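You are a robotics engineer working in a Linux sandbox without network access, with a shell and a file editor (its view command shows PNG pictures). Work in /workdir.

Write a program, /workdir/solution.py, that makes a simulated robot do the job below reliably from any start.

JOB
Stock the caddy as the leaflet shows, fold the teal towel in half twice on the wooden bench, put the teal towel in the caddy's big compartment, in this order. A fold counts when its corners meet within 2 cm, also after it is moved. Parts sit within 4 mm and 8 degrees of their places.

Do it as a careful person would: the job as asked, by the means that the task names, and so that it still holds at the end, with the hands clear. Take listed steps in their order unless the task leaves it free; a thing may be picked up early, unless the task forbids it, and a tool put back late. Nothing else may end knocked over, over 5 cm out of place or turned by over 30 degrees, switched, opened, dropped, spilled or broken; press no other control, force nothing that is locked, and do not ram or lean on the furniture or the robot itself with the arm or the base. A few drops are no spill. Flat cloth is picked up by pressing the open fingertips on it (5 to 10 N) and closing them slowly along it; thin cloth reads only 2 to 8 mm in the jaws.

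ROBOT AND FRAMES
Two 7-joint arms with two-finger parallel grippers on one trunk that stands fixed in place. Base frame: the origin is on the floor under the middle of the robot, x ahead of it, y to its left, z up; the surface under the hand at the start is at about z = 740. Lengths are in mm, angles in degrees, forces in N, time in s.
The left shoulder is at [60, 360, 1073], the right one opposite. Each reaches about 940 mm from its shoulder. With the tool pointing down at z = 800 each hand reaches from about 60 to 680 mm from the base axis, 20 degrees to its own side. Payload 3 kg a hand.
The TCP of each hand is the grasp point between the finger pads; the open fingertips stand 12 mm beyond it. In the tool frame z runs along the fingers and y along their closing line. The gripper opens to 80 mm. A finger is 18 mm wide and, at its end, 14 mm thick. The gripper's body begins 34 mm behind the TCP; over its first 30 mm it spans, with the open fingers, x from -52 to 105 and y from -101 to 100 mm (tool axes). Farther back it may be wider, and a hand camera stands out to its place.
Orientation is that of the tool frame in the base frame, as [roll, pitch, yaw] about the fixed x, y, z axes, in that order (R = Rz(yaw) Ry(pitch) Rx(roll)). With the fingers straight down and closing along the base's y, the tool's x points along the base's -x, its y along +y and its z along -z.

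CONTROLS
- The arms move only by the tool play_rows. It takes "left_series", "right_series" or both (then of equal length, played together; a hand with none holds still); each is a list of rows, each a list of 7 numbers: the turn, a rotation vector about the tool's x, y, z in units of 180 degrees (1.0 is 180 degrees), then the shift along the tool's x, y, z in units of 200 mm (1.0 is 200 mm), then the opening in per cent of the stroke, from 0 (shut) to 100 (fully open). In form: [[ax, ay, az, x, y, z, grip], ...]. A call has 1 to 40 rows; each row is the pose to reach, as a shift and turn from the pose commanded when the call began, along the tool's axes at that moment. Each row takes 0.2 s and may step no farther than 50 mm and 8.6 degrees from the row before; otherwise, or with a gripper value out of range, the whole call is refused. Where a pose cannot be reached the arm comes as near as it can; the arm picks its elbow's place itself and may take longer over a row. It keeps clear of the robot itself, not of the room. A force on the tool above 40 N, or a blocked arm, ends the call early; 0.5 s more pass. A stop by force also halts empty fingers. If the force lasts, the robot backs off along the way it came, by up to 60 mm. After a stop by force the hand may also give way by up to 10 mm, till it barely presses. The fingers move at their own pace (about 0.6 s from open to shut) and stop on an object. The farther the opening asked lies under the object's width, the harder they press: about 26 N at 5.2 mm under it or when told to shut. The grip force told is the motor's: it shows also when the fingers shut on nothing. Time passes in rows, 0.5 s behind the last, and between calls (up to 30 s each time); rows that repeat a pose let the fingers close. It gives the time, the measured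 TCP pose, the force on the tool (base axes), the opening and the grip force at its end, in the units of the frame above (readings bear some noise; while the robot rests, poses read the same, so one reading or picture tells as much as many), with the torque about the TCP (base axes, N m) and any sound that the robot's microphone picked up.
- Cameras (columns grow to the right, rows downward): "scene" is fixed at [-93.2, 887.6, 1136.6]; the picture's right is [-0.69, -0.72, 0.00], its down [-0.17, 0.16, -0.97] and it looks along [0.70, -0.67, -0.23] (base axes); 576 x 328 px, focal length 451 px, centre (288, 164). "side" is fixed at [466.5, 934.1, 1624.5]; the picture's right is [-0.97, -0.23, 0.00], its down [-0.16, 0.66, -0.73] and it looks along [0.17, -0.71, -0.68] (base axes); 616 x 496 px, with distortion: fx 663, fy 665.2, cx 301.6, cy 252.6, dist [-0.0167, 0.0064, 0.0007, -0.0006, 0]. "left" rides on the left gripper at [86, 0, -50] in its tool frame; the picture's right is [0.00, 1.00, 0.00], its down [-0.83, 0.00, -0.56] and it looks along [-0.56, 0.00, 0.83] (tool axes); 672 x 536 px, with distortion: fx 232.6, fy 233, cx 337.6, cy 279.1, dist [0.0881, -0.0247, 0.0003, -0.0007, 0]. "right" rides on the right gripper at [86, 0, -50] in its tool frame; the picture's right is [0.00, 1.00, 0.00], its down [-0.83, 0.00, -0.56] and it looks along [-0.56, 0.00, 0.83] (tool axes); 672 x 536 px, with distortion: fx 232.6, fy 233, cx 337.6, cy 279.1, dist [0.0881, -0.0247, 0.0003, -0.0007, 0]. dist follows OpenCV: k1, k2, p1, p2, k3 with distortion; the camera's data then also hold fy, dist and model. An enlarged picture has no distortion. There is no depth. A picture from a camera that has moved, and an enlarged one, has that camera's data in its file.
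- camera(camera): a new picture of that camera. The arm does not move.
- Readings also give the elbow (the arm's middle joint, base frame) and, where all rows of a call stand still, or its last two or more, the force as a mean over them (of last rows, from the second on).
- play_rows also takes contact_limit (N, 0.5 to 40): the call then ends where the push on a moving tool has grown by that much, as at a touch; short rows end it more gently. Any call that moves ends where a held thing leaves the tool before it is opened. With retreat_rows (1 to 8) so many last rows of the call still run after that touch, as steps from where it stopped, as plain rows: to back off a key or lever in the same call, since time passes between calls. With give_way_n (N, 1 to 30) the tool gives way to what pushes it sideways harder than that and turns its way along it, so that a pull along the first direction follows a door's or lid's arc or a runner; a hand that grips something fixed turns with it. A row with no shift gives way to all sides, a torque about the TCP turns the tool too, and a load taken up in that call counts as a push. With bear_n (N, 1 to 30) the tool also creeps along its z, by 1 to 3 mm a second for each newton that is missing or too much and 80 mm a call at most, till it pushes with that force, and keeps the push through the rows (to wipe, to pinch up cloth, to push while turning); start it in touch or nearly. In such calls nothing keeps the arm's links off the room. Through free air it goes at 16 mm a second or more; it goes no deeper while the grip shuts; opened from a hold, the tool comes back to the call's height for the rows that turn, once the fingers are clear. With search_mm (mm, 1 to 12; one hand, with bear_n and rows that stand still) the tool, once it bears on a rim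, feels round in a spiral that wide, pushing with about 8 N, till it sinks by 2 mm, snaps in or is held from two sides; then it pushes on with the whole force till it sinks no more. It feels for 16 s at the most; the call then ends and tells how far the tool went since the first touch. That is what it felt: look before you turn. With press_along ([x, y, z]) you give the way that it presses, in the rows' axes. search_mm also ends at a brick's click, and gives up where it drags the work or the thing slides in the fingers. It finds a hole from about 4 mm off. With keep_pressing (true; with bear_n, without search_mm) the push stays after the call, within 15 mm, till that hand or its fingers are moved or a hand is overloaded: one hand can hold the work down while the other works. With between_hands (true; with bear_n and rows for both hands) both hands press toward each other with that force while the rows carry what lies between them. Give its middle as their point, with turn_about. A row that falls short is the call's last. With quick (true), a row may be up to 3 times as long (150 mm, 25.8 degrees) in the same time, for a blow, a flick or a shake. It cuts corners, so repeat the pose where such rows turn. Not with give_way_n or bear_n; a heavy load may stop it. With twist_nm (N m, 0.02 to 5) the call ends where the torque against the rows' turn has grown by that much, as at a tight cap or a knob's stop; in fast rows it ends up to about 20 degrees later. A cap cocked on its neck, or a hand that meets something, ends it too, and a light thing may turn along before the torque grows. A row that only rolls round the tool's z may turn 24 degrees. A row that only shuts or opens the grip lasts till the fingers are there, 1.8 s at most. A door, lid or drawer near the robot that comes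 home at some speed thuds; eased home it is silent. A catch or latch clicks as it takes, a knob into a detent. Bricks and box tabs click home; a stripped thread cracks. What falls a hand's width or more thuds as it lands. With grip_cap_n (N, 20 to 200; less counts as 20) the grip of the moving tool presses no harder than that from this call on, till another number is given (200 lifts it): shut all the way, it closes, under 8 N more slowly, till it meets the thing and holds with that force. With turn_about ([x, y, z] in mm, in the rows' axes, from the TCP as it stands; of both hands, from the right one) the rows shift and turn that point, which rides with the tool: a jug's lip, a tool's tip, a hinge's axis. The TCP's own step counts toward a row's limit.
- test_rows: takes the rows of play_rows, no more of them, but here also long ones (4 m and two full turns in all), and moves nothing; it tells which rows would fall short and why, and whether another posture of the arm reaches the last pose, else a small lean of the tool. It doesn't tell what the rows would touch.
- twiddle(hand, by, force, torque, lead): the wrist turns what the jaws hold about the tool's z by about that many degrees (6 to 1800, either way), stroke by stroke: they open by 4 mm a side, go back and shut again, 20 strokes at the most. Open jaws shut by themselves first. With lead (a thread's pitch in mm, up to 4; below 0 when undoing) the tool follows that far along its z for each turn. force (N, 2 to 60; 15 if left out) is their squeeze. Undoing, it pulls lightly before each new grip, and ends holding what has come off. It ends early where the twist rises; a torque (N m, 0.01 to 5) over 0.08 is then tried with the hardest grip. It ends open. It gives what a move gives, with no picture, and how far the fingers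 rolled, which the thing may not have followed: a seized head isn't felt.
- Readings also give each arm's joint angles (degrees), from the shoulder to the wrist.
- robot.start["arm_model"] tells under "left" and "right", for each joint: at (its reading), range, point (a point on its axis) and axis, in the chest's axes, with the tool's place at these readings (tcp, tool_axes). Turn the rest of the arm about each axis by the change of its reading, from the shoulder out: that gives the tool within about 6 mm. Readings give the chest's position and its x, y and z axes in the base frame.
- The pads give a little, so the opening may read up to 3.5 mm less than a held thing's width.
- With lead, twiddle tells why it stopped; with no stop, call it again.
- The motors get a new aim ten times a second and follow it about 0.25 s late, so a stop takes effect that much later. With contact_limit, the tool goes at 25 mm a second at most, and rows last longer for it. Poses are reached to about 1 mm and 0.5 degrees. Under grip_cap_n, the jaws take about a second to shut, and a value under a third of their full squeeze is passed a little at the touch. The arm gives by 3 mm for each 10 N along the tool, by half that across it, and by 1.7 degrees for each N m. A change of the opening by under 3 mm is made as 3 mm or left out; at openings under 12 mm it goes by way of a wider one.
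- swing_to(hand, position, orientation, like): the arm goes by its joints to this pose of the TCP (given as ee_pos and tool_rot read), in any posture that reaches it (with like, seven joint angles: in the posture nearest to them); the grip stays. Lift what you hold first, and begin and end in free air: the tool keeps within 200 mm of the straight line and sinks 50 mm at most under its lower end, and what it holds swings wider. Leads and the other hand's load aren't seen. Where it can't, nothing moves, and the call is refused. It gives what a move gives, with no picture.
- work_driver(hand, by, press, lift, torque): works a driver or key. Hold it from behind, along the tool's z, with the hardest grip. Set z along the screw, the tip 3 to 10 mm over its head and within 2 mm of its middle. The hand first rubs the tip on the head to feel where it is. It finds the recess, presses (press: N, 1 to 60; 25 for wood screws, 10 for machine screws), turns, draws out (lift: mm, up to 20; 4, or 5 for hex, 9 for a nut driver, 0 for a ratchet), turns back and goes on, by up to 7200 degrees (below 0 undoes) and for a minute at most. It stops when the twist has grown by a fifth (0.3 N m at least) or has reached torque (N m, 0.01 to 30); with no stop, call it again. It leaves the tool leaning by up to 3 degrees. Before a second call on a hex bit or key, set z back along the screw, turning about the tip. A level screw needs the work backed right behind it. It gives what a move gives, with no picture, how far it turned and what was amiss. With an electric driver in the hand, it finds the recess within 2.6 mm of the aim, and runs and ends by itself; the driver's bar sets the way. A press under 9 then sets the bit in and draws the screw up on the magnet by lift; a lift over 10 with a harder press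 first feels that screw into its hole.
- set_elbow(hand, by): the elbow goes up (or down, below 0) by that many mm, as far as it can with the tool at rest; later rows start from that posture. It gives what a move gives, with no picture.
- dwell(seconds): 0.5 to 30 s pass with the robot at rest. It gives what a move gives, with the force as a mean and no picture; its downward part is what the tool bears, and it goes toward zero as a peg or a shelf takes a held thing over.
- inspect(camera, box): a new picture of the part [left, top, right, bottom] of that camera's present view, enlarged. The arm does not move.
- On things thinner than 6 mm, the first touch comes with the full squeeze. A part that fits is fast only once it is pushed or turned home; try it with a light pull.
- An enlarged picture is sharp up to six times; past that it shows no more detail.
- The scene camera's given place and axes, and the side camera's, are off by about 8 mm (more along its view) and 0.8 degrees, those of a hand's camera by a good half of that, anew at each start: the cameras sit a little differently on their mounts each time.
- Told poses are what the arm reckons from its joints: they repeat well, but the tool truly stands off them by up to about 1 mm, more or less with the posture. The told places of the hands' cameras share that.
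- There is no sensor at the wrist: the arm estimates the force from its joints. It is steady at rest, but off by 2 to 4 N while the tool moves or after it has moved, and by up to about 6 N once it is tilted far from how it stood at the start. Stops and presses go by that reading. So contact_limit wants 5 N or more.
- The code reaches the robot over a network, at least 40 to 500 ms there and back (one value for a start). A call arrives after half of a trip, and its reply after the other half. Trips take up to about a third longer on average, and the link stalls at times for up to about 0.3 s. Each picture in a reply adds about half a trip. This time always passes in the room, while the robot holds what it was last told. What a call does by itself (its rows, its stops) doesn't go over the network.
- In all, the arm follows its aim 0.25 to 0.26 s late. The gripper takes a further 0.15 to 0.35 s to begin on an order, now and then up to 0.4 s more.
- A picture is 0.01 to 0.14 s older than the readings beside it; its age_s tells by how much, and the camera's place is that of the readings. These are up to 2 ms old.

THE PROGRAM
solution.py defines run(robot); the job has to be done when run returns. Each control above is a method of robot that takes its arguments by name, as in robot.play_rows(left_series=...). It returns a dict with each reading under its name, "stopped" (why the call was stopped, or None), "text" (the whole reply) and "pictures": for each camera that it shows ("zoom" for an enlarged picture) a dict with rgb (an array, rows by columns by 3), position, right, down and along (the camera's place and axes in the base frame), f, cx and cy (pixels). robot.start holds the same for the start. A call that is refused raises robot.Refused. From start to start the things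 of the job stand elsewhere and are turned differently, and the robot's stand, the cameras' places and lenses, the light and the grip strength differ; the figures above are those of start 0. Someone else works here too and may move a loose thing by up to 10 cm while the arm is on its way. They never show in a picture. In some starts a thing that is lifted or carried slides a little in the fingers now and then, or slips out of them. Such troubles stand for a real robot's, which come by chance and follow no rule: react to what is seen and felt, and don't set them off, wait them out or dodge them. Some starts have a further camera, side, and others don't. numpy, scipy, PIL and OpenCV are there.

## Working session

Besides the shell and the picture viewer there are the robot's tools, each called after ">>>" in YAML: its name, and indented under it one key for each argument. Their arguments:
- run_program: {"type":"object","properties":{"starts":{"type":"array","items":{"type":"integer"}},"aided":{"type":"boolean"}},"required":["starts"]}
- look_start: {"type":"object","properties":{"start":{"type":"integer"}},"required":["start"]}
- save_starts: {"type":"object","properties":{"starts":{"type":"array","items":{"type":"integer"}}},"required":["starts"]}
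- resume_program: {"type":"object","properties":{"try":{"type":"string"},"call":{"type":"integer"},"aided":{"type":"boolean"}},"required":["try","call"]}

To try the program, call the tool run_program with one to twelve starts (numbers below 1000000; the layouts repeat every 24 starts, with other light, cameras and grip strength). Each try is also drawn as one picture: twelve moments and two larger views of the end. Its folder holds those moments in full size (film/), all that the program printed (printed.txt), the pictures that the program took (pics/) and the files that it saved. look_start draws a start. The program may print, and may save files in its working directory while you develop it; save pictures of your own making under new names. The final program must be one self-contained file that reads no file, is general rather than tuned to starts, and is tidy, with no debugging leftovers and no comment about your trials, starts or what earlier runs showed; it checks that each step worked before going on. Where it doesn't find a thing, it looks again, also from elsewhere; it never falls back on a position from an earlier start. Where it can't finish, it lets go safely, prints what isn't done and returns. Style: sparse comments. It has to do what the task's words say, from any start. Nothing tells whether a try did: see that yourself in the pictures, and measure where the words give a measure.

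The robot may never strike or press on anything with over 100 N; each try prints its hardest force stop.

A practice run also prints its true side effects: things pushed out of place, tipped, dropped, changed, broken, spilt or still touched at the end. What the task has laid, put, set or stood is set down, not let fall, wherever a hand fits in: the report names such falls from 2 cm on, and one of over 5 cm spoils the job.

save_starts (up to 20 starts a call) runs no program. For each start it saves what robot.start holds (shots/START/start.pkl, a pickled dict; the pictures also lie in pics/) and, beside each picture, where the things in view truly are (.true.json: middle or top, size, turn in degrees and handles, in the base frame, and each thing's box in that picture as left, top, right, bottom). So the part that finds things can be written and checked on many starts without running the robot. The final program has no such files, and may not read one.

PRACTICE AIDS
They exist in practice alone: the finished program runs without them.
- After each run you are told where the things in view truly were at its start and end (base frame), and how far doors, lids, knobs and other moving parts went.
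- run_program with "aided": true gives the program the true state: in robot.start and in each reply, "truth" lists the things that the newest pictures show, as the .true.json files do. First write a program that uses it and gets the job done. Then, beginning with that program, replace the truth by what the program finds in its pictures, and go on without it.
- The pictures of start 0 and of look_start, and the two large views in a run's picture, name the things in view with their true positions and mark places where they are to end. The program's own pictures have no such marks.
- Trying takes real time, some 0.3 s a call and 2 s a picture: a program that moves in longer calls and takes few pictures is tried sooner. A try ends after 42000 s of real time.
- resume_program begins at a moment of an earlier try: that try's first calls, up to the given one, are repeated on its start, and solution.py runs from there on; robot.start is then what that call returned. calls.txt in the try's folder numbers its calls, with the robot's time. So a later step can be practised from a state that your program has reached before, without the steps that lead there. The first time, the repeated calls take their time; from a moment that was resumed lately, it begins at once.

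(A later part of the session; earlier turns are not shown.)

View /workdir/runs/080_start1040/film.png

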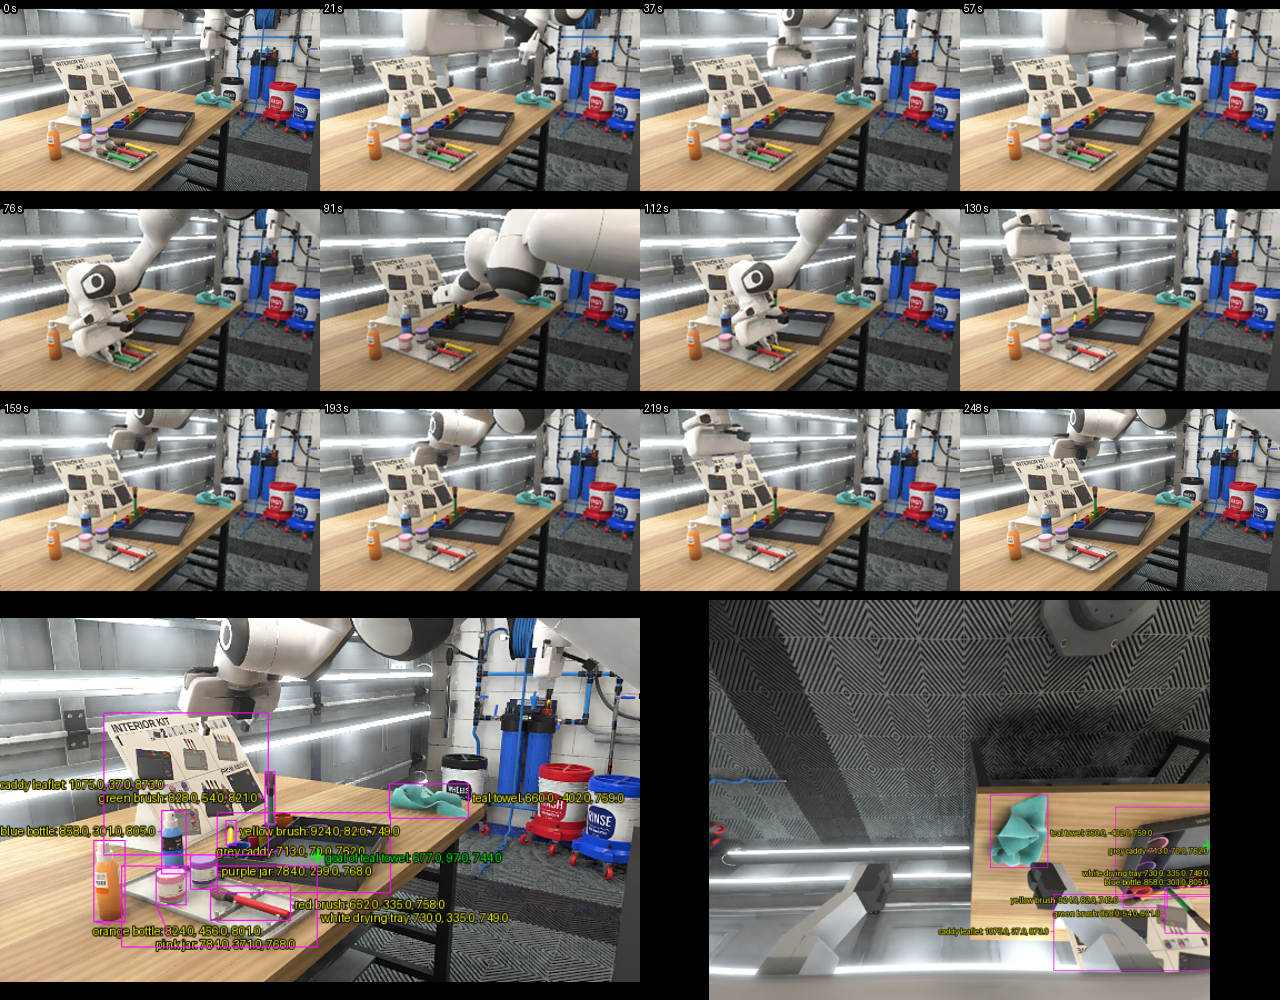

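```bash
cd /workdir && cat src/f_stock.py
```

```text
# ---------------------------------------------------------------- stocking

LEAFLET_STEPS = (("red", "yellow", "green"), ("blue", "orange"), ("purple", "pink"))
OVER_ALL_Z = 912.0
OTHER = {LEFT: RIGHT, RIGHT: LEFT}


def tilts_for(part, goal):
    if not goal.upright:
        return 62, 90, -90, 110, -110, 130, -130
    if part.kind == BRUSH:
        return (62,)
    return (0, 15, -15, 30, -30, 42, -42, 52, -52) + (62, -62) * (not part.upright)


def in_tool(part, tilt):
    """A part as it lies in the jaws, where this tilt of the hand stands it upright."""
    axis = tool(0, tilt)[2]
    return Part(part.colour, -part.kind.held_at * axis, axis, part.kind)


def carrying_height(part):
    return OVER_ALL_Z + KINDS[part.colour].held_at


def placings(hand, room, grip, goal):
    """Poses from which to let go of a part (`grip`, in the tool's axes) at its goal, the best first."""
    cloud, tilt, found = room.cloud(goal.colour), np.degrees(np.arctan2(-grip.axis[0], -grip.axis[2])), []
    for early in (0, 5, 10):
        poses = poses_at(hand, goal, tilt, cloud, grip, early, -2)
        found += [(score - early / 4 - abs(tilt) / 40, pose) for score, pose in poses]
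        if poses and poses[0][0] > AMPLE - 4:
            break
    return sorted(found, key=lambda f: -f[0])


def graspings(hand, room, part, tilt):
    raised = 3.5 * (part.kind == BRUSH or part.kind == BOTTLE and part.upright)
    return poses_at(hand, part, tilt, room.cloud(part.colour), in_tool(part, tilt), raised, -5)


def stocking_order(caddy):
    """The leaflet's steps; within a step, the farthest socket first."""
    return [c for step in LEAFLET_STEPS for c in sorted(step, key=lambda c: -dist(caddy.socket(c), SHOULDER[LEFT]))]


def outlook(room, caddy):
    """The merit of the hardest placing if the caddy stood there."""
    trial, worst = Room(room.corner, room.caddy), AMPLE
    trial.caddy, trial.parts, trial.stocked = caddy, room.parts, list(room.stocked)
    for colour in (c for c in stocking_order(caddy) if c not in room.stocked):
        best, goal = -9.0, trial.seated(colour)
        hands = (LEFT,) if KINDS[colour] == BRUSH else (LEFT, RIGHT)
        for hand, tilt in [(h, t) for h in hands for t in tilts_for(room.parts[colour], goal)]:
            if best < min(worst, 6):
                best = max([best] + [score for score, _ in placings(hand, trial, in_tool(goal, tilt), goal)[:1]])
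        worst = min(worst, best)
        trial.stocked.append(colour)
    return worst


def leeway(pose):
    return [To(pose.p - 8 * UP), To(pose.p + backing(pose.R)), To(pose.p + 60 * UP)]


def transfer(hands, room, hand, part, goal, failed=(), to_beat=-99):
    """The merit and the grasp of the best way to a goal that the arm can go, or None."""
    options = []
    for tilt in tilts_for(part, goal):
        grasps = [(g, 6 * sum(h == hand and turn_between(w.R, grasp.R) < 28 and dist(w.p, grasp.p) < 22 for h, w in failed), grasp)
                  for g, grasp in graspings(hand, room, part, tilt)]
        grasps.sort(key=lambda g: g[1] - g[0])
        places = placings(hand, room, in_tool(part, tilt), goal) if grasps else []
        options += [(min(g + 2, p, 10) + (g + p) / 20 - abs(tilt) / 15 - doubt, min(g + 2, p) - doubt, grasp, place)
                    for g, doubt, grasp in grasps[:6:2] for p, place in places[:14] if min(g + 2, p) - doubt > to_beat]
    if options:
        make_way(hands, hand)
    height, refused = carrying_height(part), []
    for _, score, grasp, place in sorted(options, key=lambda o: -o[0]):
        if len(refused) > 25:
            break
        if grasp in refused or place in refused:
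            continue
        there = route(hand, hands.now(hand), grasp, height)
        if not hands.can(hand, there):
            refused.append(grasp)
        elif not hands.can(hand, there + route(hand, grasp, place, height) + leeway(place)):
            refused.append(place)
        else:
            note("transfer", hand, part.colour, score, "refused", len(refused), "grasp", grasp.p, yaw_and_tilt(hand, grasp.p, grasp.R), grasp.R[2, 1] * 57, "place", place.p, yaw_and_tilt(hand, place.p, place.R))
            return score, grasp
    return None


def make_way(hands, hand):
    other = OTHER[hand]
    if dist(hands.p(other), PARKED[other].p) > 30:
        hands.travel(other, PARKED[other], 1020)


def find_caddy(hands, hand, near):
    for far, turn, tilt in ((330, 0, -15), (400, 30, 0), (400, -30, 0)):
        hands.travel(hand, viewpoint(hand, at(near, WALL_Z), far, turn, tilt, 1020), 1020)
        view = hands.look(hand)
        caddy = spot_caddy(view)
        if caddy is not None:
            caddy, clarity = caddy.fitted(view)
            if clarity > 1.5:
                return caddy
    raise Failed("the caddy is not to be seen")


def find_parts(hands, room, wanted):
    """Looks over the bench for these parts, and notes all loose ones on the way; returns those not found."""
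    make_way(hands, LEFT)
    missing = set(wanted)
    for offset, turn in (((70, 310), 0), ((90, 420), -30), ((40, 250), 40), ((0, 20), 0), ((-90, 170), -40), ((0, -230), 0)):
        hands.travel(LEFT, viewpoint(LEFT, at(room.caddy.xy + offset, 760), 350, turn, -15, 1000), 1000)
        hands.set_grip(LEFT, OPEN)
        view = hands.look(LEFT)
        for colour in set(KINDS) - set(room.stocked):
            score, part = spot_part(view, colour, room.caddy, room.plan)
            if score > (3.1 if KINDS[colour] == BRUSH else 2.5):
                room.parts[colour] = part
                missing.discard(colour)
        if not missing:
            break
    return missing


def look_round(hands, place):
    """Views of a place from four sides."""
    hand = min(SHOULDER, key=lambda h: dist(SHOULDER[h][:2], place) - 60 * (h == LEFT))
    make_way(hands, hand)
    views = []
    for turn, tilt in ((60, -10), (0, -15), (-60, -10), (-180, -25)):
        pose = viewpoint(hand, at(place, 760), 300, turn * (1 if hand == LEFT else -1), tilt, 975)
        if posture(hand, pose.p, pose.R)[0] > 0:
            hands.travel(hand, To(pose.p, pose.R, OPEN), 975)
            views.append(hands.look(hand))
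    return views


def search(hands, room, colour, near):
    """Finds a part however it lies: near a place, else in its socket or elsewhere on the bench."""
    areas = ((0, 0), (60, 300), (-130, 150), (-60, -250), (40, 540))
    for place in [near[:2]] + [room.caddy.xy + offset for offset in areas]:
        for _ in range(2):
            place = np.minimum(place, (900, 700))
            score, part = locate(look_round(hands, place), colour, room.caddy, place)
            note("located", colour, "from", place, "at", part.foot, part.axis * 10, score * 10)
            if score > 2.25 and dist(part.point(50)[:2], place) < 110:
                return part
            if score < 2.05:
                break
            place = part.point(50)[:2]
    raise Failed(f"the {colour} {KINDS[colour].name} is not to be found")


def pick(hands, hand, part, grasp):
    """Closes the fingers on a part; returns it as held, or None."""
    kind = part.kind
    hands.travel(hand, To(grasp.p + 80 * UP, grasp.R, kind.opening), carrying_height(part))
    view = hands.look(hand)
    seen, clarity = part.settled(view, 2.0)
    if dist(seen.foot, part.foot) > 6:
        seen, clarity = seen.settled(view, 2.0)
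    note("before grasp", seen.foot, seen.foot - part.foot, "clarity", clarity * 10, "like", seen.likeness(view) * 10)
    moved = dist(seen.point(kind.held_at), part.point(kind.held_at))
    if moved > 18 or clarity < 1.35 or seen.likeness(view) < (0.25 if clarity > 1.7 else 0.4):
        return None
    p = grasp.p + seen.point(kind.held_at) - part.point(kind.held_at)
    R = grasp.R if part.upright else about("z", heading(seen.axis) - heading(part.axis)) @ grasp.R
    up = unit(UP - R[:, 1] * R[2, 1])
    hands.go(hand, To(p + 32 * up, R), step=25)
    centring = [To(p + 6 * up), *[To(grip=kind.width + 1)] * 3] * (kind == BRUSH)
    hands.go(hand, *centring, To(p), step=10, contact_limit=8)
    if hands.p(hand)[2] < p[2] + 9 and -3 < hands.set_grip(hand, 0) - kind.width < 1.4:
        note("holds", hands.width(hand), hands.p(hand) - p)
        return Held(seen, hands.look(hand), hands.now(hand), hands.width(hand))
    note("MISSED", hands.width(hand), hands.p(hand) - p)
    let_go(hands, hand, kind)
    return None


def let_go(hands, hand, kind):
    hands.set_grip(hand, kind.opening)
    now = hands.now(hand)
    hands.go(hand, To(now.p + backing(now.R) * (now.R[2, 0] < 0)), step=12)
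    hands.go(hand, To(hands.p(hand) + 70 * UP), step=20)


def holding(hands, hand, kind):
    return hands.width(hand) > min(kind.width, 16) - 5


def hover(hands, room, hand, part, goal, height, shunned=()):
    """Brings the held part to a height over its goal; returns how early it is to be let go, or None."""
    now = hands.now(hand)
    near = dist(part.foot[:2], goal.foot[:2]) < 45 and part.axis @ goal.axis > 0.85 and part.foot[2] > goal.foot[2] + height - 12
    options = [(score - near * turn_between(now.R, pose.R) / 9, pose)
               for score, pose in placings(hand, room, part.carried(now, TOOL), goal)
               if all(turn_between(pose.R, R) > 12 for R in shunned)]
    for _, place in sorted(options, key=lambda o: -o[0])[:12]:
        lowered = part.carried(now, place).foot[2] - goal.foot[2]
        end = To(place.p + (height - lowered) * UP, place.R)
        short = near and turn_between(now.R, place.R) < 25
        path = [end] if short else route(hand, now, end, carrying_height(part))
        if hands.can(hand, path + leeway(place)):
            note("hover", yaw_and_tilt(hand, place.p, place.R), "early", lowered, "merit", _)
            return None if hands.go(hand, *path, step=15 if short else 36) else lowered
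    return None


def lower(hands, hand, part, mouth, depth):
    """Lowers the held part's foot through a mouth; returns how deep it got and whether it met anything."""
    p = hands.p(hand) + mouth - part.foot
    hands.go(hand, To(p + 10 * UP), step=10)
    met = hands.go(hand, To(p - depth * UP), step=5, contact_limit=7)
    note("sunk", p[2] - hands.p(hand)[2], "of", depth, hands.read[hand + "_ft_force"], hands.read[hand + "_joint angles"])
    return p[2] - hands.p(hand)[2], met


def put_in(hands, room, hand, held):
    """Lowers the held part into its socket; tells whether it is in."""
    colour, kind = held.part.colour, held.part.kind
    depth = SOCKETS[colour][2] - FLOOR_Z
    part, early, shunned, nudges = held.part.carried(TOOL, hands.now(hand)), None, [], [0, 0, 3, -3]
    for _ in range(8):
        if early is None:
            early = hover(hands, room, hand, part, room.seated(colour), depth + 28, shunned)
        if early is None or not nudges or not holding(hands, hand, kind):
            return False
        view, now = hands.look(hand), hands.now(hand)
        part = held.follow(view)
        caddy = room.caddy.fitted(view)[0]
        mouth, sure = caddy.aim(view, colour, room.stocked)
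        note("caddy", caddy.xy - room.caddy.xy, caddy.yaw - room.caddy.yaw, "aim", mouth - caddy.socket(colour), sure * 10, "miss", mouth - part.foot)
        if sure < 1.6:
            room.caddy, early = find_caddy(hands, hand, room.caddy.xy), None
            part = part.carried(now, hands.now(hand))
            continue
        room.caddy = caddy
        if part.axis[2] < np.cos(np.radians(3)):
            early = hover(hands, room, hand, part, room.seated(colour), depth + 28, shunned)
            part = part.carried(now, hands.now(hand))
            if early is None:
                return False
        mouth = at(mouth + nudges.pop(0) * np.cross(hands.R(hand)[:, 1], UP), FLOOR_Z + depth)
        sunk, met = lower(hands, hand, part, mouth, depth - early - 1)
        if sunk > max(depth - 19, 5.5) and holding(hands, hand, kind):
            part = held.follow(hands.look(hand), sunk)
            note("verify", part.point(sunk) - mouth)
            if dist(part.point(sunk)[:2], mouth[:2]) < 9:
                return True
        now = hands.now(hand)
        part = held.part.carried(TOOL, now)
        hands.go(hand, To(now.p + (sunk + 28) * UP), step=10)
        if not met and sunk < depth - early - 4:
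            shunned.append(now.R)
            part, early = part.carried(now, hands.now(hand)), None
    return False


def put_down(hands, room, hand, held, goal):
    """Stands or lays the held part on a level place; tells whether it got there."""
    part = held.part.carried(TOOL, hands.now(hand))
    for height in (45, 35):
        if hover(hands, room, hand, part, goal, height) is None or not holding(hands, hand, part.kind):
            return False
        now = hands.now(hand)
        part = held.follow(hands.look(hand))
        if part.axis @ goal.axis > np.cos(np.radians(4)):
            break
    lower(hands, hand, part.carried(now, hands.now(hand)), goal.foot, 4)
    return True


def in_place(hands, hand, room, colour):
    """Whether a part is seen to stand in its socket, from one of several sides."""
    for turn, tilt in ((0, -15), (60, -10), (-60, -10)):
        hands.travel(hand, viewpoint(hand, room.caddy.socket(colour), 270, turn, tilt), OVER_ALL_Z + 60)
        view = hands.look(hand)
        room.caddy = room.caddy.fitted(view)[0]
        seated = room.seated(colour)
        seen, clarity = seated.settled(view, 1.0)
        note("in place?", colour, seen.foot - seated.foot, clarity * 10, seen.likeness(view) * 10)
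        if seen.likeness(view) > 0.25 and dist(seen.foot, seated.foot) < (9 if seen.kind == BRUSH else 4):
            return True
    return False


def stops_for(room, part):
    """Ways for a part to wait in the big compartment till it is taken anew: standing, or else lying."""
    spots = [room.caddy.point(u, v, FLOOR_Z) for u in (-80, -35, 10) for v in (-75, -28, 15)]
    if part.kind != BRUSH:
        yield Part(part.colour, min(spots, key=lambda p: max(dist(p, shoulder) for shoulder in SHOULDER.values())))
    if not part.upright:
        middle = at(room.caddy.compartment(), FLOOR_Z + max(radius for _, radius in part.kind.profile))
        for angle in (0, 45, -45, 90, -90, 180, 135, -135):
            axis = at(toward(angle), 0)
            yield Part(part.colour, middle - part.kind.sides[-1][2] / 2 * axis, axis)


def choose_move(hands, room, part, failed):
    """The next move: the part with its hold, the hand (None if no move is possible), the grasp, and any stop on the way."""
    goal, best, to_beat = room.seated(part.colour), (part, None, None, None), -9
    for hand in SHOULDER:
        direct = transfer(hands, room, hand, part, goal, failed, to_beat)
        if direct is not None:
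            best, to_beat = (part, hand, direct[1], None), direct[0] + 2
        if to_beat >= (4 if part.upright else 0):
            return best
    demands = [least for least in (4, 0, -4) if least > to_beat + 1] + [to_beat]
    for least, held, stop, hand in product(demands, part.holds(), stops_for(room, part), SHOULDER):
        relay = transfer(hands, room, hand, held, stop, failed, least)
        if relay is not None and any(transfer(hands, room, h, stop, goal, (), max(to_beat, 0)) for h in (OTHER[hand], hand)):
            return held, hand, relay[1], stop
    return best


def put_back(hands, hand, part, grasp):
    kind = part.kind
    if not hands.go(hand, *route(hand, hands.now(hand), To(grasp.p + 25 * UP, grasp.R), carrying_height(part)), step=30):
        hands.go(hand, To(grasp.p + 4 * UP * (kind == BRUSH)), step=5, contact_limit=6)
        let_go(hands, hand, kind)
    elif holding(hands, hand, kind):
        raise Failed(f"the {kind.name} can't be put back")


def carry(hands, room, part, hand, grasp, stop):
    """Takes a part to a stop or to its socket; tells whether it got there."""
    make_way(hands, hand)
    held = pick(hands, hand, part, grasp)
    if held is None:
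        return False
    grasp = hands.now(hand)
    if put_in(hands, room, hand, held) if stop is None else put_down(hands, room, hand, held, stop):
        let_go(hands, hand, part.kind)
        return stop is not None or in_place(hands, hand, room, part.colour)
    if holding(hands, hand, part.kind):
        put_back(hands, hand, part, grasp)
    return False


def seat(hands, room, colour):
    """Moves a part till it stands in its socket; after a mishap it is sought afresh."""
    failed, blocked = [], 0
    for _ in range(8):
        planned = room.caddy
        part, hand, grasp, stop = choose_move(hands, room, room.parts[colour], failed)
        blocked += hand is None
        if blocked > 2:
            break
        if hand is not None and carry(hands, room, part, hand, grasp, stop):
            if stop is None or stop.upright:
                room.parts[colour] = stop or room.seated(colour)
            else:
                room.parts[colour] = search(hands, room, colour, stop.point(50))
        else:
            near = part.foot if hand is None else hands.p(hand)
            for arm in SHOULDER if hand is None else ():
                hands.park(arm)
            make_way(hands, LEFT)
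            room.caddy = find_caddy(hands, LEFT, room.caddy.xy)
            find_parts(hands, room, [])
            room.parts[colour] = search(hands, room, colour, near)
            if dist(planned.xy, room.caddy.xy) > 25:
                draw_caddy_near(hands, room)
            if hand is not None and dist(room.parts[colour].foot, part.foot) < 15:
                failed.append((hand, grasp))
        if room.is_seated(room.parts[colour]):
            room.stocked.append(colour)
            return note("STOCKED", colour)
    raise Failed(f"the {colour} {KINDS[colour].name} is not in its socket")


def draw_caddy_near(hands, room):
    """Pulls the caddy a little toward the robot by its wall, where its far sockets are out of reach."""
    caddy = room.caddy
    outlooks = {pull: outlook(room, Caddy(caddy.xy - (pull, 0), caddy.yaw)) for pull in (0, 20, 36)}
    pull = min(p for p, score in outlooks.items() if score > min(max(outlooks.values()) - 1, 3))
    note("outlooks", list(outlooks.values()), "pull", pull)
    if not pull:
        return
    holds = [(caddy.point(-143.7, v, 766), 90) for v in (-80, -28, 25)] + [(caddy.point(u, -133.6, 766), 0) for u in (-90, -35, 20)]
    holds += [(caddy.point(73.6, -28, 766), 90)]
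    poses = [To(p, tool(caddy.yaw + way + flip, tilt), 18)
             for p, way in holds for flip in (0, 180) for tilt in (0, 15, -15, -30, -42)]
    cloud = room.cloud()
    for pose in sorted(poses, key=lambda w: -merit(LEFT, w.p, w.R, 18, cloud) - 2 * -w.R[2, 2])[:8]:
        end = To(pose.p - (pull, 0, 0))
        if merit(LEFT, pose.p, pose.R, 18, cloud) > 0 and hands.can(LEFT, route(LEFT, hands.now(LEFT), pose, CLEAR_Z) + [end]):
            hands.travel(LEFT, To(pose.p + 60 * UP, pose.R, 18))
            seen, clarity = caddy.fitted(hands.look(LEFT))
            if clarity > 1.5 and dist(seen.xy, caddy.xy) < 4 and not hands.go(LEFT, pose, step=10, contact_limit=8):
                hands.set_grip(LEFT, 0)
                hands.go(LEFT, end, To(), step=6)
                hands.set_grip(LEFT, 18)
            hands.go(LEFT, To(hands.p(LEFT) + 60 * UP), step=15)
            break
    room.caddy = find_caddy(hands, LEFT, caddy.xy)


def stock_caddy(hands, room):
    for colour in find_parts(hands, room, KINDS):
        room.parts[colour] = search(hands, room, colour, room.caddy.xy + (60, 300))
    draw_caddy_near(hands, room)
    for colour in stocking_order(room.caddy):
        seat(hands, room, colour)


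def find_bench(hands):
    for p, tilt in (((560, -380, 1080), -10), ((600, -460, 1060), -20), ((500, -430, 1100), 0)):
        hands.travel(RIGHT, To(p, tool(0, tilt)), 1020)
        view = hands.look(RIGHT)
        for warmth in (0.08, 0.14, 0.04):
            corner = bench_corner(view, warmth)
            if corner is not None:
                return corner
    raise Failed("the bench's corner is not to be seen")


def get_bearings(hands):
    """Finds the bench and the caddy, and trues both hand cameras on the caddy's sockets."""
    hands.move({RIGHT: [To((560, -380, 1080), tool(0, -10), OPEN)], LEFT: [To((600, 170, 1090), tool(0), OPEN)]})
    caddy = spot_caddy(hands.look(LEFT)) or find_caddy(hands, LEFT, (740, 50))
    for hand in (RIGHT, LEFT):
        make_way(hands, hand)
        for _ in range(3):
            views = []
            for turn, tilt, far in ((-55, -10, 280), (0, -15, 260), (55, -10, 280), (0, 15, 400)):
                hands.travel(hand, viewpoint(hand, caddy.point(15, 25, WALL_Z), far, turn, tilt))
                views.append(hands.look(hand))
            hands.mount[hand], seen, miss = find_mount(views, caddy)
            note("mount", hands.mount[hand], miss * 100)
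            if miss < 0.6:
                caddy = seen
                break
            hands.mount[hand] = np.zeros(6)
            caddy = find_caddy(hands, hand, caddy.xy)
        else:
            raise Failed("the caddy's sockets are not clearly seen")
    make_way(hands, RIGHT)
    return Room(find_bench(hands), caddy)
```

```bash
cd /workdir && cat dev.py | head -80; ls *.py | tr '\n' ' '; cat src/e_room.py
```

```text
# ---------------------------------------------------------------- DEV ONLY
import time as _time
_LOG = open("log.txt", "w")
def _fmt(w):
    if isinstance(w, (np.ndarray, list, tuple)):
        try:
            a = np.array(w, float)
            return str(np.round(a, 1 if np.abs(a).max() < 100 else 0).tolist()).replace(".0,", ",").replace(".0]", "]").replace(" ", "")
        except Exception:
            return str(w)
    return "%.1f" % w if isinstance(w, (float, np.floating)) else str(w)
class Spy:
    me = None; origin = np.zeros(3)
    def __init__(s, robot):
        s._r = robot; s.start = robot.start; s.Refused = robot.Refused; s.n = 0; s.t = robot.start.get("t", 0)
        s.truth = {t["name"]: t for t in robot.start.get("truth", [])}; Spy.me = s
    def __getattr__(s, k):
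        f = getattr(s._r, k)
        def call(**kw):
            r = f(**kw); s.n += 1; s.t = r.get("t", s.t)
            if k in ("camera", "inspect"):
                for t in r.get("truth", []):
                    s.truth[t["name"]] = t
                    if t["name"] == "teal towel" and DEV_TOWEL:
                        note("  TRUTH", kw["camera"], np.array(t["own_corners"]) - Spy.origin, "top", t["top_z"], "open", str(t["lies_open"]))
            return r
        return call
DEV_TOWEL = True
def note(*words):
    s = Spy.me
    print("%3d %5.1f" % (s.n, s.t) if s else "", *map(_fmt, words), file=_LOG, flush=True)

def dump(**kw):
    if not Spy.me.truth: return
    import pickle
    s = Spy.me; t = s.truth.get(kw["held"].colour + " " + kw["held"].kind.name); c = {"brush": 77, "bottle": 61, "jar": 24}[kw["held"].kind.name]; note("  TRUE tilt", t["tilt"], "err prior", (kw["held"].point(c) - t["centre"]) @ kw["now"].R, "fit", (kw["fine"].point(c) - t["centre"]) @ kw["now"].R, np.degrees(np.arccos(kw["fine"].axis[2])))
    out = {k: ([vars(x) for x in v] if isinstance(v, list) else {a: b for a, b in vars(v).items() if a != "kind"} if hasattr(v, "__dict__") else v) for k, v in kw.items()}
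    pickle.dump((out, t), open("jaws%03d.pkl" % s.n, "wb"))
base.py dev.py drops.py f2pics.py final_a.py final_b.py gaps.py hem_pics.py ik.py lib4.py lq1.py lq2.py lq3.py lq4.py lq5.py lq6.py lq7.py meas.py mont.py mounts.py nudges.py off.py p1.py p2.py p3.py p4.py p5.py q.py q1.py q10.py q11.py q12.py q13.py q14.py q15.py q16.py q17.py q18.py q19.py q2.py q20.py q21.py q22.py q23.py q24.py q25.py q26.py q3.py q30.py q31.py q4.py q5.py q6.py q7.py q8.py q9.py q_flat.py setway.py sift_mount.py signed.py solution.py strip.py sv.py t_a.py t_b.py t_be.py t_c2.py t_c3.py t_c4.py t_cad.py t_cal.py t_cit.py t_col.py t_corner.py t_curl.py t_d0.py t_d1.py t_d10.py t_d11.py t_d2.py t_d3.py t_d4.py t_d5.py t_d6.py t_d7.py t_d8.py t_d9.py t_f1.py t_f2.py t_f3.py t_g.py t_geo.py t_h.py t_h1.py t_h2.py t_h3.py t_h4.py t_hem.py t_hem2.py t_hue.py t_ik.py t_ik2.py t_ik3.py t_ik4.py t_ik5.py t_j1.py t_j10.py t_j2.py t_j3.py t_j4.py t_j5.py t_j6.py t_j7.py t_j8.py t_j9.py t_lay.py t_o2.py t_out.py t_p1.py t_p2.py t_parts.py t_plan.py t_plan2.py t_pre.py t_r.py t_rim.py t_sc.py t_sq.py t_st.py t_st2.py t_st3.py t_stow.py t_v.py t_wb.py t_wb2.py t_wb3.py t_wb4.py t_wb5.py t_wb6.py t_wb7.py t_wb8.py t_wb9.py tl.py tl2.py tprobe.py v.py vw.py 

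# ---------------------------------------------------------------- room for the hand

# middle and half size of the boxes that make up the hand, in the tool's axes
HAND_BOXES = np.array([(0, 0, -73, 25, 101, 37), (-40, 0, -66, 12, 18, 19), (91, 0, -66, 18, 18, 18),
                       (50, 0, -85, 30, 8, 16), (0, 0, -200, 44, 44, 90), (0, 65, -130, 35, 30, 20)], float)
FINGER_BOXES = np.array([(0, 7, 3, 9, 7, 9), (0, 10, -12, 10, 8, 6), (0, 14, -27, 12, 9, 9)], float)
CUBE = np.array([(x, y, z) for x in (-1, 1) for y in (-1, 1) for z in (-1, 1)])
FINGERTIP, AMPLE = 12.0, 14.0


def finger_boxes(opening):
    finger = FINGER_BOXES + (0, opening / 2, 0, 0, 0, 0)
    return np.vstack([finger, finger * (1, -1, 1, 1, 1, 1)])


def clearance(hand, p, R, joint, opening, cloud):
    """How near the hand, and the forearm that ends at `joint`, come to these points or to the bench."""
    boxes = np.vstack([HAND_BOXES, finger_boxes(opening)])
    beyond = np.abs(((cloud - p) @ R)[:, None] - boxes[:, :3]) - boxes[:, 3:]
    hand_gap = (np.linalg.norm(np.maximum(beyond, 0), axis=2) + np.minimum(beyond.max(2), 0)).min()
    bench_gap = (p[2] + HAND_BOXES[:, :3] @ R[2] - HAND_BOXES[:, 3:] @ np.abs(R[2])).min() - FLOOR_Z - 3
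    arm = unit(SHOULDER[hand] - joint)
    nearest = joint + np.outer(np.clip((cloud - joint) @ arm, 0, 400), arm)
    return min(hand_gap, bench_gap, np.linalg.norm(cloud - nearest, axis=1).min() - 65, joint[2] - 65 - FLOOR_Z)


def backing(R):
    """A hand that comes from the side backs off before it rises."""
    return -32 * R[:, 2] * (R[2, 2] > -0.55)


def merit(hand, p, R, opening, cloud):
    """The lesser of room and ease, up to what is ample; below 0 where the pose won't do."""
    ease, joint = posture(hand, p, R)
    if ease < -3:
        return -99.0
    shifts = [share * backing(R) for share in (0, 0.5, 1)] if backing(R).any() else [0]
    return min(ease, AMPLE - 2, *[clearance(hand, p + s, R, joint + s, opening, cloud) for s in shifts]) + ease / 7


def poses_at(hand, part, tilt, cloud, grip, raised, least):
    """The hand's poses, tilted so much from a part's axis, that hold it as `grip` tells (in the tool's axes).

    They come with their merits, the best first, and are raised where the fingertips need the room."""
    point, opening = part.point(grip.kind.held_at), grip.kind.opening
    near = cloud[np.linalg.norm(cloud - point, axis=1) < np.where(cloud[:, 2] > 800, 450, 240)]
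    near = near if len(near) else cloud
    if part.upright:
        frame = about("z", bearing(hand, point))
    else:
        frame = about("z", heading(part.axis)) @ about("y", np.degrees(np.arccos(part.axis[2])))
    floor, rated = np.clip(part.lowest(), BENCH_Z, FLOOR_Z) + 1, []
    for spin in range(0, 360, 9):
        R = frame @ tool(spin, tilt)
        p = point - R @ grip.point(grip.kind.held_at)
        lift = max(raised, floor - p[2] + np.abs(R[2]) @ (9, opening / 2 + 12, FINGERTIP))
        p = p + lift * UP
        if R[2, 2] < -0.35 and abs(R[2, 1]) < 0.4 and lift < 10.5 and slack(hand, p, R) > -15:
            score = merit(hand, p, R, opening, near)
            twist = (yaw_and_tilt(hand, p, R)[0] - bearing(hand, p) + (45 if hand == LEFT else -45)) / 100
            if score > least:
                strain = twist ** 4 * (1 if R[2, 2] < -0.9 else 0.3) + 25 * abs(R[2, 1]) * (not part.upright)
                rated.append((score - strain, To(p, R)))
    return sorted(rated, key=lambda r: -r[0])


class Room:
    """What is known to stand on the bench."""

    def __init__(self, corner, caddy):
        self.corner, self.caddy, self.parts = corner, caddy, {}
        self.leaflet = np.array([at(caddy.xy + (205 + 0.58 * z, y), BENCH_Z + z)
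                                 for z in range(0, 270, 24) for y in range(-216, 217, 24)])
        self.plan = Plan(corner + 5, (caddy.xy[0] + 260, corner[1] + 1235), 3.0)
        self.stocked = []

    def seated(self, colour):
        return Part(colour, at(self.caddy.socket(colour), FLOOR_Z))

    def is_seated(self, part):
        return part.upright and dist(part.foot, self.seated(part.colour).foot) < 6

    def cloud(self, without=None):
        sockets = [arc(self.caddy.socket(c), SOCKETS[c][4])[::3] for c in SOCKETS]
        parts = [self.seated(c) if c in self.stocked else self.parts[c] for c in {*self.parts, *self.stocked} - {without}]
        return np.vstack([self.leaflet, *self.caddy.walls(), *sockets, *[part.cloud() for part in parts]])
```

```bash
cd /workdir && cat src/b_hands.py; grep -n "class Kind" -B2 -A 150 src/d_find.py | sed -n 1,175p
```

```text
# ---------------------------------------------------------------- moving

class To:
    """A waypoint; what is left out stays as it was. The grip is the opening in mm."""

    def __init__(self, p=None, R=None, grip=None):
        self.p, self.R, self.grip = None if p is None else np.array(p, float), R, grip

    def after(self, last):
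        return To(*(old if new is None else new for new, old in
                    ((self.p, last.p), (self.R, last.R), (self.grip, last.grip))))


TOOL = To(np.zeros(3), np.eye(3))
PARKED = {LEFT: To((400, 560, 1050), tool(0)), RIGHT: To((400, -560, 1050), tool(0))}
PARKED_POSTURE = {LEFT: [-20, 0, 0, 130, 0, 60, -20], RIGHT: [20, 0, 0, 130, 0, 60, 20]}
SHORT = "out of reach"
FINGER_GREY = np.array([1.015, 1.005, 0.98])


def between(a, b, share):
    turn = Rotation.from_matrix(a.R.T @ b.R).as_rotvec() * share
    return To(a.p + (b.p - a.p) * share, a.R @ Rotation.from_rotvec(turn).as_matrix(), b.grip)


def wrist(hand, p, R):
    """Where the wrist stands when it is as near to the shoulder as this pose allows."""
    axis = R[:, 2]
    flange = p - 207 * axis
    back = SHOULDER[hand] - flange
    return flange + 88 * unit(back - axis * (back @ axis))


def slack(hand, p, R):
    """How much farther the arm could stretch."""
    return 712 - dist(wrist(hand, np.asarray(p, float), R), SHOULDER[hand])


def posture(hand, p, R):
    """The easiest posture of the arm at a pose: its room to the joints' ends and to full stretch, and its wrist's place."""
    roll = np.repeat(np.arange(-208, 119, 2.0), 2)
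    out = -np.column_stack(toward(roll if hand == LEFT else -roll)) @ R[:, :2].T
    joint = p - 207 * R[:, 2] - 88 * out
    span = np.linalg.norm(joint - SHOULDER[hand], axis=1)
    line = (joint - SHOULDER[hand]) / span[:, None]
    a, b = line @ R[:, 2], (line * out).sum(1)
    with np.errstate(invalid="ignore"):
        cone = np.arccos((392.8 ** 2 + span ** 2 - 326.6 ** 2) / (2 * 392.8 * span)) + 0.2116
        bend = np.arctan2(b, a) + np.resize([1, -1], len(roll)) * np.arccos(np.cos(cone) / np.hypot(a, b))
        forearm = np.outer(np.cos(bend), R[:, 2]) + np.sin(bend)[:, None] * out
        hinge = np.cross(line, forearm) / np.sin(cone)[:, None]
        twist = np.degrees(np.arccos((hinge * np.cross(out, R[:, 2])).sum(1).clip(-1, 1)))
        swing = np.degrees(np.arccos(((hinge * np.cross(UP, line)).sum(1) / np.hypot(*line.T[:2])).clip(-1, 1)))
    room = np.minimum.reduce([160 - twist, wrap(np.degrees(bend)) + 20, roll + 205, 115 - roll, 60 - swing, 716 - span])
    ease = np.nan_to_num(np.minimum(0.6 * room, 14) - swing / 15 - twist / 120, nan=-99)
    return ease.max(), joint[ease.argmax()]


def bearing(hand, p):
    return heading(p[:2] - SHOULDER[hand][:2])


def yaw_and_tilt(hand, p, R):
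    """The angles of `tool` for this pose, the yaw taken within the turn that the wrist has."""
    middle = bearing(hand, p) + (-45 if hand == LEFT else 45)
    yaw = middle + wrap(heading(R[:, 1]) - 90 - middle)
    return np.array([yaw, np.degrees(np.arctan2(R[:2, 2] @ toward(yaw), -R[2, 2]))])


def route(hand, start, end, height):
    """Waypoints that go up to a clear height, over (drawn in where the arm would be too short) and down.

    The hand turns while it leans least, which keeps the wrist from folding over."""
    a, b = (at(w.p, max(w.p[2], height)) for w in (start, end))
    first, last = (yaw_and_tilt(hand, w.p, w.R) for w in (start, end))
    spare = min(slack(hand, a, start.R), slack(hand, b, end.R))
    path = [To(a, start.R)] * int(a[2] > start.p[2] + 1)
    count = int(max(dist(a, b) / 120, np.abs(last - first).max() / 22)) + 1
    for share in np.arange(1, count) / count:
        yawed = share ** 0.5 if abs(last[1]) > abs(first[1]) else 1 - (1 - share) ** 0.5
        p, R = a + (b - a) * share, tool(*first + (last - first) * (yawed, share))
        while slack(hand, p, R) < min(spare + 120 * min(share, 1 - share), 40):
            p = p - at(toward(bearing(hand, p)), 0) * 4
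        path.append(To(p, R))
    return path + [To(b, end.R, end.grip)] + [end] * int(b[2] > end.p[2] + 1)


def viewpoint(hand, target, far, turn=0.0, tilt=-10.0, lowest=CLEAR_Z):
    """A pose whose camera looks at the target, more aslant where the arm is too short."""
    for lean in np.arange(tilt, 40, 5) if abs(turn) < 120 else np.arange(tilt, -56, -5):
        R = tool(bearing(hand, target) + turn, lean)
        p = target - R @ (far * CAMERA_LOOKS + CAMERA_AT)
        p = p + R @ CAMERA_LOOKS * min(0, (lowest - p[2]) / (R[2] @ CAMERA_LOOKS))
        if slack(hand, p, R) > 25:
            break
    return To(p, R)


class Hands:
    def __init__(self, robot):
        self.robot = robot
        self.read = robot.start if "t" in robot.start else robot.dwell(seconds=0.5)
        self.grip = {h: min(self.width(h), OPEN) if self.width(h) > 12 else 0.0 for h in SHOULDER}
        self.sunk = {h: np.zeros(3) for h in SHOULDER}
        self.mount, self.gains = {h: np.zeros(6) for h in SHOULDER}, {}

    def p(self, hand):
        return np.array(self.read[hand + "_ee_pos"], float)

    def R(self, hand):
        return about("xyz", self.read[hand + "_tool_rot"])

    def width(self, hand):
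        return float(self.read[hand + "_width"])

    def now(self, hand):
        return To(self.p(hand) + self.sunk[hand], self.R(hand), self.grip[hand])

    def look(self, hand):
        """A picture from the hand's camera. The grey fingers in its first one tell the camera's colour cast."""
        view = View(self.robot.camera(camera=hand)["pictures"][hand], self.mount[hand])
        if hand not in self.gains:
            spots = [(11, side * (self.width(hand) / 2 + y), z)
                     for side, y, z in product((1, -1), (12, 14, 16), range(-30, -19, 2))]
            grey = np.median(view.seen_from(self.now(hand)).sample(view.rgb, np.array([spots]))[0], axis=0) + 1
            self.gains[hand] = np.clip(FINGER_GREY * grey.mean() / grey, 0.8, 1.25)
        return view.balance(self.gains[hand])

    def steps(self, paths, step, turn):
        last = {h: self.now(h) for h in paths}
        steps = {h: [] for h in paths}
        for k in range(max(map(len, paths.values()))):
            aim = {h: (path[k] if k < len(path) else To()).after(last[h]) for h, path in paths.items()}
            n = max(max(dist(aim[h].p, last[h].p) / step, turn_between(aim[h].R, last[h].R) / turn) for h in paths)
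            n = max(int(np.ceil(n)), 1)
            for h in paths:
                steps[h] += [between(last[h], aim[h], i / n) for i in range(1, n + 1)]
            last = aim
        return steps

    def rows(self, hand, steps):
        now = self.now(hand)
        return [[float(v) for v in (*Rotation.from_matrix(now.R.T @ s.R).as_rotvec() / np.pi,
                                    *now.R.T @ (s.p - now.p) / 200, s.grip * 100 / OPEN)] for s in steps]

    def move(self, paths, step=42.0, turn=7.5, **options):
        """Plays the hands' waypoints side by side; returns why the move was stopped, or None."""
        steps = self.steps(paths, step, turn)
        total = len(next(iter(steps.values())))
        for first in range(0, total, 38):
            part = {h: s[first:first + 38] for h, s in steps.items()}
            series = {h + "_series": self.rows(h, s) for h, s in part.items()}
            self.read = self.robot.play_rows(**series, **options)
            for h, s in part.items():
                self.grip[h] = s[-1].grip
                way = self.R(h) @ options.get("press_along", UP)
                self.sunk[h] = way * 0.33 * options.get("bear_n", 0)
            if self.read["stopped"]:
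                note("stopped", self.read["stopped"])
                return self.read["stopped"]
            if any(dist(self.p(h), s[-1].p) > 8 or turn_between(self.R(h), s[-1].R) > 5 for h, s in part.items()):
                if not options or first + 38 < total:
                    note("short", *[(h, s[-1].p, self.p(h), self.read[h + "_joint angles"]) for h, s in part.items()][0])
                    return SHORT
        return None

    def can(self, hand, path):
        last, steps = self.now(hand), []
        for waypoint in path:
            last = waypoint.after(last)
            steps.append(last)
        rows = np.array(self.rows(hand, steps))
        for before, turn in zip(rows[:, :3], rows[1:, :3]):
            # past half a turn, the rotation vectors have to run on without a jump
            turn[:] = min(turn, turn - 2 * unit(turn), key=lambda way: dist(way, before))
        try:
            reply = self.robot.test_rows(**{hand + "_series": rows.tolist()})["text"]
        except self.robot.Refused:
            return False
        if "every row" not in reply: note("test", reply[:120])
        return "every row is in reach" in reply

    def go(self, hand, *path, **options):
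        return self.move({hand: list(path)}, **options)

    def travel(self, hand, end, height=CLEAR_Z):
        """Goes over everything to a pose; an arm that is wound up or gets stuck starts afresh from its parking place."""
        if self.wound_up(hand) or self.go(hand, *route(hand, self.now(hand), end, height)):
            self.park(hand)
            stop = self.go(hand, *route(hand, self.now(hand), end, height))
            if stop and dist(self.p(hand), end.p) > 40:
                raise Failed(f"the {hand} hand could not go on ({stop})")

    def wound_up(self, hand):
        angles = np.abs(self.read[hand + "_joint angles"])
        return max(angles[0], angles[2]) > 140

    def rise(self, hand, z, **options):
        if self.p(hand)[2] < z:
            return self.go(hand, To(at(self.p(hand), z)), **options)

    def set_grip(self, hand, grip):
        self.go(hand, *[To(grip=grip)] * 3)
        return self.width(hand)

    def swing(self, hand, pose, like):
        """Goes by the joints, high over the bench, into the posture nearest to `like`."""
        self.rise(hand, ALOFT_Z)
        angles = Rotation.from_matrix(pose.R).as_euler("xyz", degrees=True)
        self.read = self.robot.swing_to(hand=hand, position=pose.p.tolist(), orientation=angles.tolist(), like=like)
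        self.sunk[hand] = np.zeros(3)
        note("swing", hand, self.read[hand + "_joint angles"], self.read["stopped"])
        if self.read["stopped"]:
            raise Failed(f"the {hand} hand met something on its way")

    def park(self, hand):
        self.swing(hand, PARKED[hand], PARKED_POSTURE[hand])
205-
206-@dataclass
207:class Kind:
208-    """A round part; heights count along its axis from the end that goes into the socket."""
209-    name: str
210-    profile: list   # height, radius
211-    sides: list     # radius, from, to
212-    rims: list      # radius, height, facing up (1) or down (-1), brighter above (1) or below (-1)
213-    painted: list   # radius, from, to
214-    bands: list     # radius, from, to, shade
215-    held_at: float = field(compare=False)
216-    width: float = field(compare=False)
217-    opening: float = field(compare=False)
218-
219-
220-OWN, WHITE, BLACK = range(3)
221-BRUSH = Kind("brush", [(0, 4.7), (2, 6.25), (102, 6.25), (103, 7.5), (108, 8.3)],
222-             [(6.25, 4, 101), (8.3, 107, 121), (10.5, 135, 148), (5, 154, 154)],
223-             [(4.7, 0, -1, 0), (6.25, 102, 0, -1), (8.5, 121, 0, 1)], [(6.25, 4, 98)],
224-             [(8, 106, 118, BLACK)], 79, 12.5, 24)
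225-BOTTLE = Kind("bottle", [(0, 16), (2, 17.8), (83, 17.8), (94, 11), (106, 11), (107, 7.5), (122, 7.5)],
226-              [(17.8, 2, 83), (11, 95, 106), (7.5, 107, 122)],
227-              [(17.8, 0, -1, 0), (17.8, 80, 0, 0), (11, 93, 0, 0), (11, 106, 1, 0), (7.5, 122, 1, 0)],
228-              [(17.8, 34, 44), (16, 85, 88)], [(17.8, 5, 30, OWN), (11, 97, 104, WHITE), (7.5, 110, 119, WHITE)], 102, 22, 38)
229-JAR = Kind("jar", [(0, 19.5), (2, 20.7), (36, 20.7), (37, 22), (48, 22)],
230-           [(20.7, 2, 35), (22, 37, 48)], [(20.7, 0, -1, 0), (22, 36, 0, 0), (22, 48, 1, 0)],
231-           [(22, 38, 46)], [(20.7, 17, 32, WHITE)], 43, 44, 56)
232-SPARE_HOLDS = [replace(BRUSH, held_at=52), replace(BRUSH, held_at=24), replace(BOTTLE, held_at=62, width=35.6, opening=48)]
233-KINDS = dict(red=BRUSH, yellow=BRUSH, green=BRUSH, blue=BOTTLE, orange=BOTTLE, purple=JAR, pink=JAR)
234-
235-
236-class Part:
237-    def __init__(self, colour, foot, axis=UP, kind=None):
238-        self.colour, self.kind = colour, kind or KINDS[colour]
239-        self.foot, self.axis = np.array(foot, float), unit(axis)
240-        self.upright = self.axis[2] > 0.99
241-
242-    def point(self, height):
243-        return self.foot + height * self.axis
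244-
245-    def holds(self):
246-        """The part with each place where it can be held."""
247-        spare = [kind for kind in SPARE_HOLDS if kind == self.kind and not self.upright]
248-        return [self] + [Part(self.colour, self.foot, self.axis, kind) for kind in spare]
249-
250-    def lowest(self):
251-        heights, radii = np.array(self.kind.profile).T
252-        return float((self.foot[2] + heights * self.axis[2] - radii * np.hypot(*self.axis[:2])).min())
253-
254-    def lines(self, eye):
255-        off = eye - self.foot
256-        level = off @ self.axis
257-        a = unit(off - level * self.axis)
258-        b = np.cross(self.axis, a)
259-        half = lambda radius: np.arccos(min(radius / max(off @ a, 1e-6), 1))
260-        lines = [arc(self.point(h), r, a, b, 180 if facing * (level - h) > 0 else np.degrees(half(r)) + 1)
261-                 for r, h, facing, _ in self.kind.rims]
262-        for r, low, high in self.kind.sides:
263-            if high > low and off @ a > 1.3 * r:
264-                for side in (1, -1):
265-                    out = r * (a * np.cos(half(r)) + side * b * np.sin(half(r)))
266-                    lines.append(stroke(self.point(low) + out, self.point(high) + out, 3))
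267-        return lines
268-
269-    def fitted(self, views, moves, height=None):
270-        pivot = self.point(height or self.kind.held_at)
271-        tones = [sign * (np.array(TONES[self.colour]) + 0.3) if sign else None for *_, sign in self.kind.rims]
272-        sights = [Sight(view, marks(list(zip_longest(self.lines(view.eye), tones)))) for view in views]
273-        middle, turn, clarity = seek(sights, pivot, moves)
274-        return self.carried(To(pivot, np.eye(3)), To(middle, turn)), clarity
275-
276-    def settled(self, view, step=1.5, count=5):
277-        """Fitted as something that rests on a level surface."""
278-        moves = [shift((1, 0, 0), step, count), shift((0, 1, 0), step, count)]
279-        return self.fitted([view], moves + [swivel(UP, step, 4)] * (not self.upright))
280-
281-    def carried(self, start, end):
282-        turn = end.R @ start.R.T
283-        return Part(self.colour, end.p + turn @ (self.foot - start.p), turn @ self.axis, self.kind)
284-
285-    def surface(self, eye, bands):
286-        """Points on these bands that face the eye, and points just beside them; both told from the foot."""
287-        b = unit(np.cross(self.axis, self.foot - eye))
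288-        a = np.cross(self.axis, b)
289-        spots = [(h, r) for r, low, high in bands for h in np.linspace(low, high, 2 + int(high - low) // 9)]
290-        inner = [h * self.axis + r * (k * b + np.sqrt(1 - k * k) * a) for h, r in spots for k in (-0.7, 0, 0.7)]
291-        outer = [h * self.axis + (r + 5) * k * b for h, r in spots for k in (-1, 1)]
292-        if bands is JAR.painted and unit(eye - self.foot) @ self.axis > 0.3:
293-            inner, outer = np.vstack([inner, arc(48 * self.axis, 16, a, b)[::6]]), arc(48 * self.axis, 28, -a, b, 100)
294-        return np.array(inner), np.array(outer)
295-
296-    def paint(self, view, mask, feet):
297-        """For each of these places of the foot, how well the part's colour fills its shape and stops beside it."""
298-        inner, outer = (view.sample(mask, feet[:, None] + points) for points in self.surface(view.eye, self.kind.painted))
299-        return inner.mean(1) - (outer > 0.6).mean(1)
300-
301-    def resemblance(self, view, shades, feet):
302-        """The same, with the part's white and black bands."""
303-        bands = [view.sample(shades[shade], feet[:, None] + self.surface(view.eye, [band])[0]).mean(1)
304-                 for *band, shade in self.kind.bands]
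305-        return self.paint(view, shades[OWN], feet) + 0.5 * np.mean(bands, axis=0)
306-
307-    def likeness(self, view):
308-        return float(self.paint(view, showing(view, self.colour), self.foot[None])[0])
309-
310-    def cloud(self):
311-        a, b = square_to(self.axis)
312-        widest = lambda height: max(r for r, _, high in self.kind.sides if high >= height)
313-        return np.vstack([arc(self.point(h), widest(h) if self.upright else r, a, b)[::3]
314-                          for r, low, high in self.kind.sides for h in np.arange(high, max(low, 25) - 1, -14)])
315-
316-
317-class Held:
318-    """A part in the jaws, with the edges that it showed when they closed; all in the tool's axes."""
319-
320-    def __init__(self, part, view, pose, width):
321-        self.camera, self.width = view.seen_from(pose), width
322-        view, part = self.bare(view, pose), part.carried(pose, TOOL)
323-        centred = Part(part.colour, part.foot * (1, 0, 1), part.axis * (1, 0, 1), part.kind)
324-        self.part = centred.fitted([view], [shift((0, 1, 0), 0.5, 2)])[0]
325-        self.edges = self.imprint(view)
326-
327-    def bare(self, view, pose):
328-        view = view.seen_from(pose)
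329-        for box in finger_boxes(self.width):
330-            view.cover(box[:3] + CUBE * (box[3:] + 1))
331-        return view
332-
333-    def imprint(self, view):
334-        part = self.part
335-        heights, radii = np.array(part.kind.profile).T
336-        du, dv = view.slopes(1.2)
337-        strongest = (du * du + dv * dv).argmax(2)[..., None]
338-        slope = np.concatenate([np.take_along_axis(s, strongest, 2) for s in (du, dv)], 2)
339-        v, u = np.nonzero(cv2.Canny(*cv2.split((slope * 64).astype(np.int16)), 130, 260, L2gradient=True))
340-        rays = view.rays(np.column_stack([u, v]))
341-        ahead = np.abs(rays[:, 1]) < 0.45
342-        u, v = u[ahead], v[ahead]
343-        along = view.eye + rays[ahead, None] * np.arange(40, 190, 0.5)[:, None]
344-        h = (along - part.foot) @ part.axis
345-        gap = np.linalg.norm(along - part.foot - h[..., None] * part.axis, axis=2) - np.interp(h, heights, radii)
346-        gap = np.maximum(gap, np.maximum(-h, h - heights[-1]))
347-        keep = np.flatnonzero(gap.min(1) < 1.8)
348-        keep = keep[::len(keep) // 700 + 1]
349-        u, v, gap = u[keep], v[keep], gap[keep]
350-        normal = slope[v, u] / np.linalg.norm(slope[v, u], axis=1, keepdims=True)
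351-        tones = du[v, u] * normal[:, :1] + dv[v, u] * normal[:, 1:]
352-        tones *= ((gap.min(1) < -1.8) / np.linalg.norm(tones, axis=1))[:, None]
353-        lengthwise = np.abs(normal[:, 0]) > 0.7
354-        weights = (np.where(lengthwise, lengthwise.sum(), (~lengthwise).sum()) / max(len(u), 1)) ** -0.6
355-        return along[keep, np.maximum(gap, 0).argmin(1)], normal[:, ::-1] * (-1, 1) @ view.axes[:, :2].T, tones, weights
356-
357-    def follow(self, view, sunk=-99.0):
```

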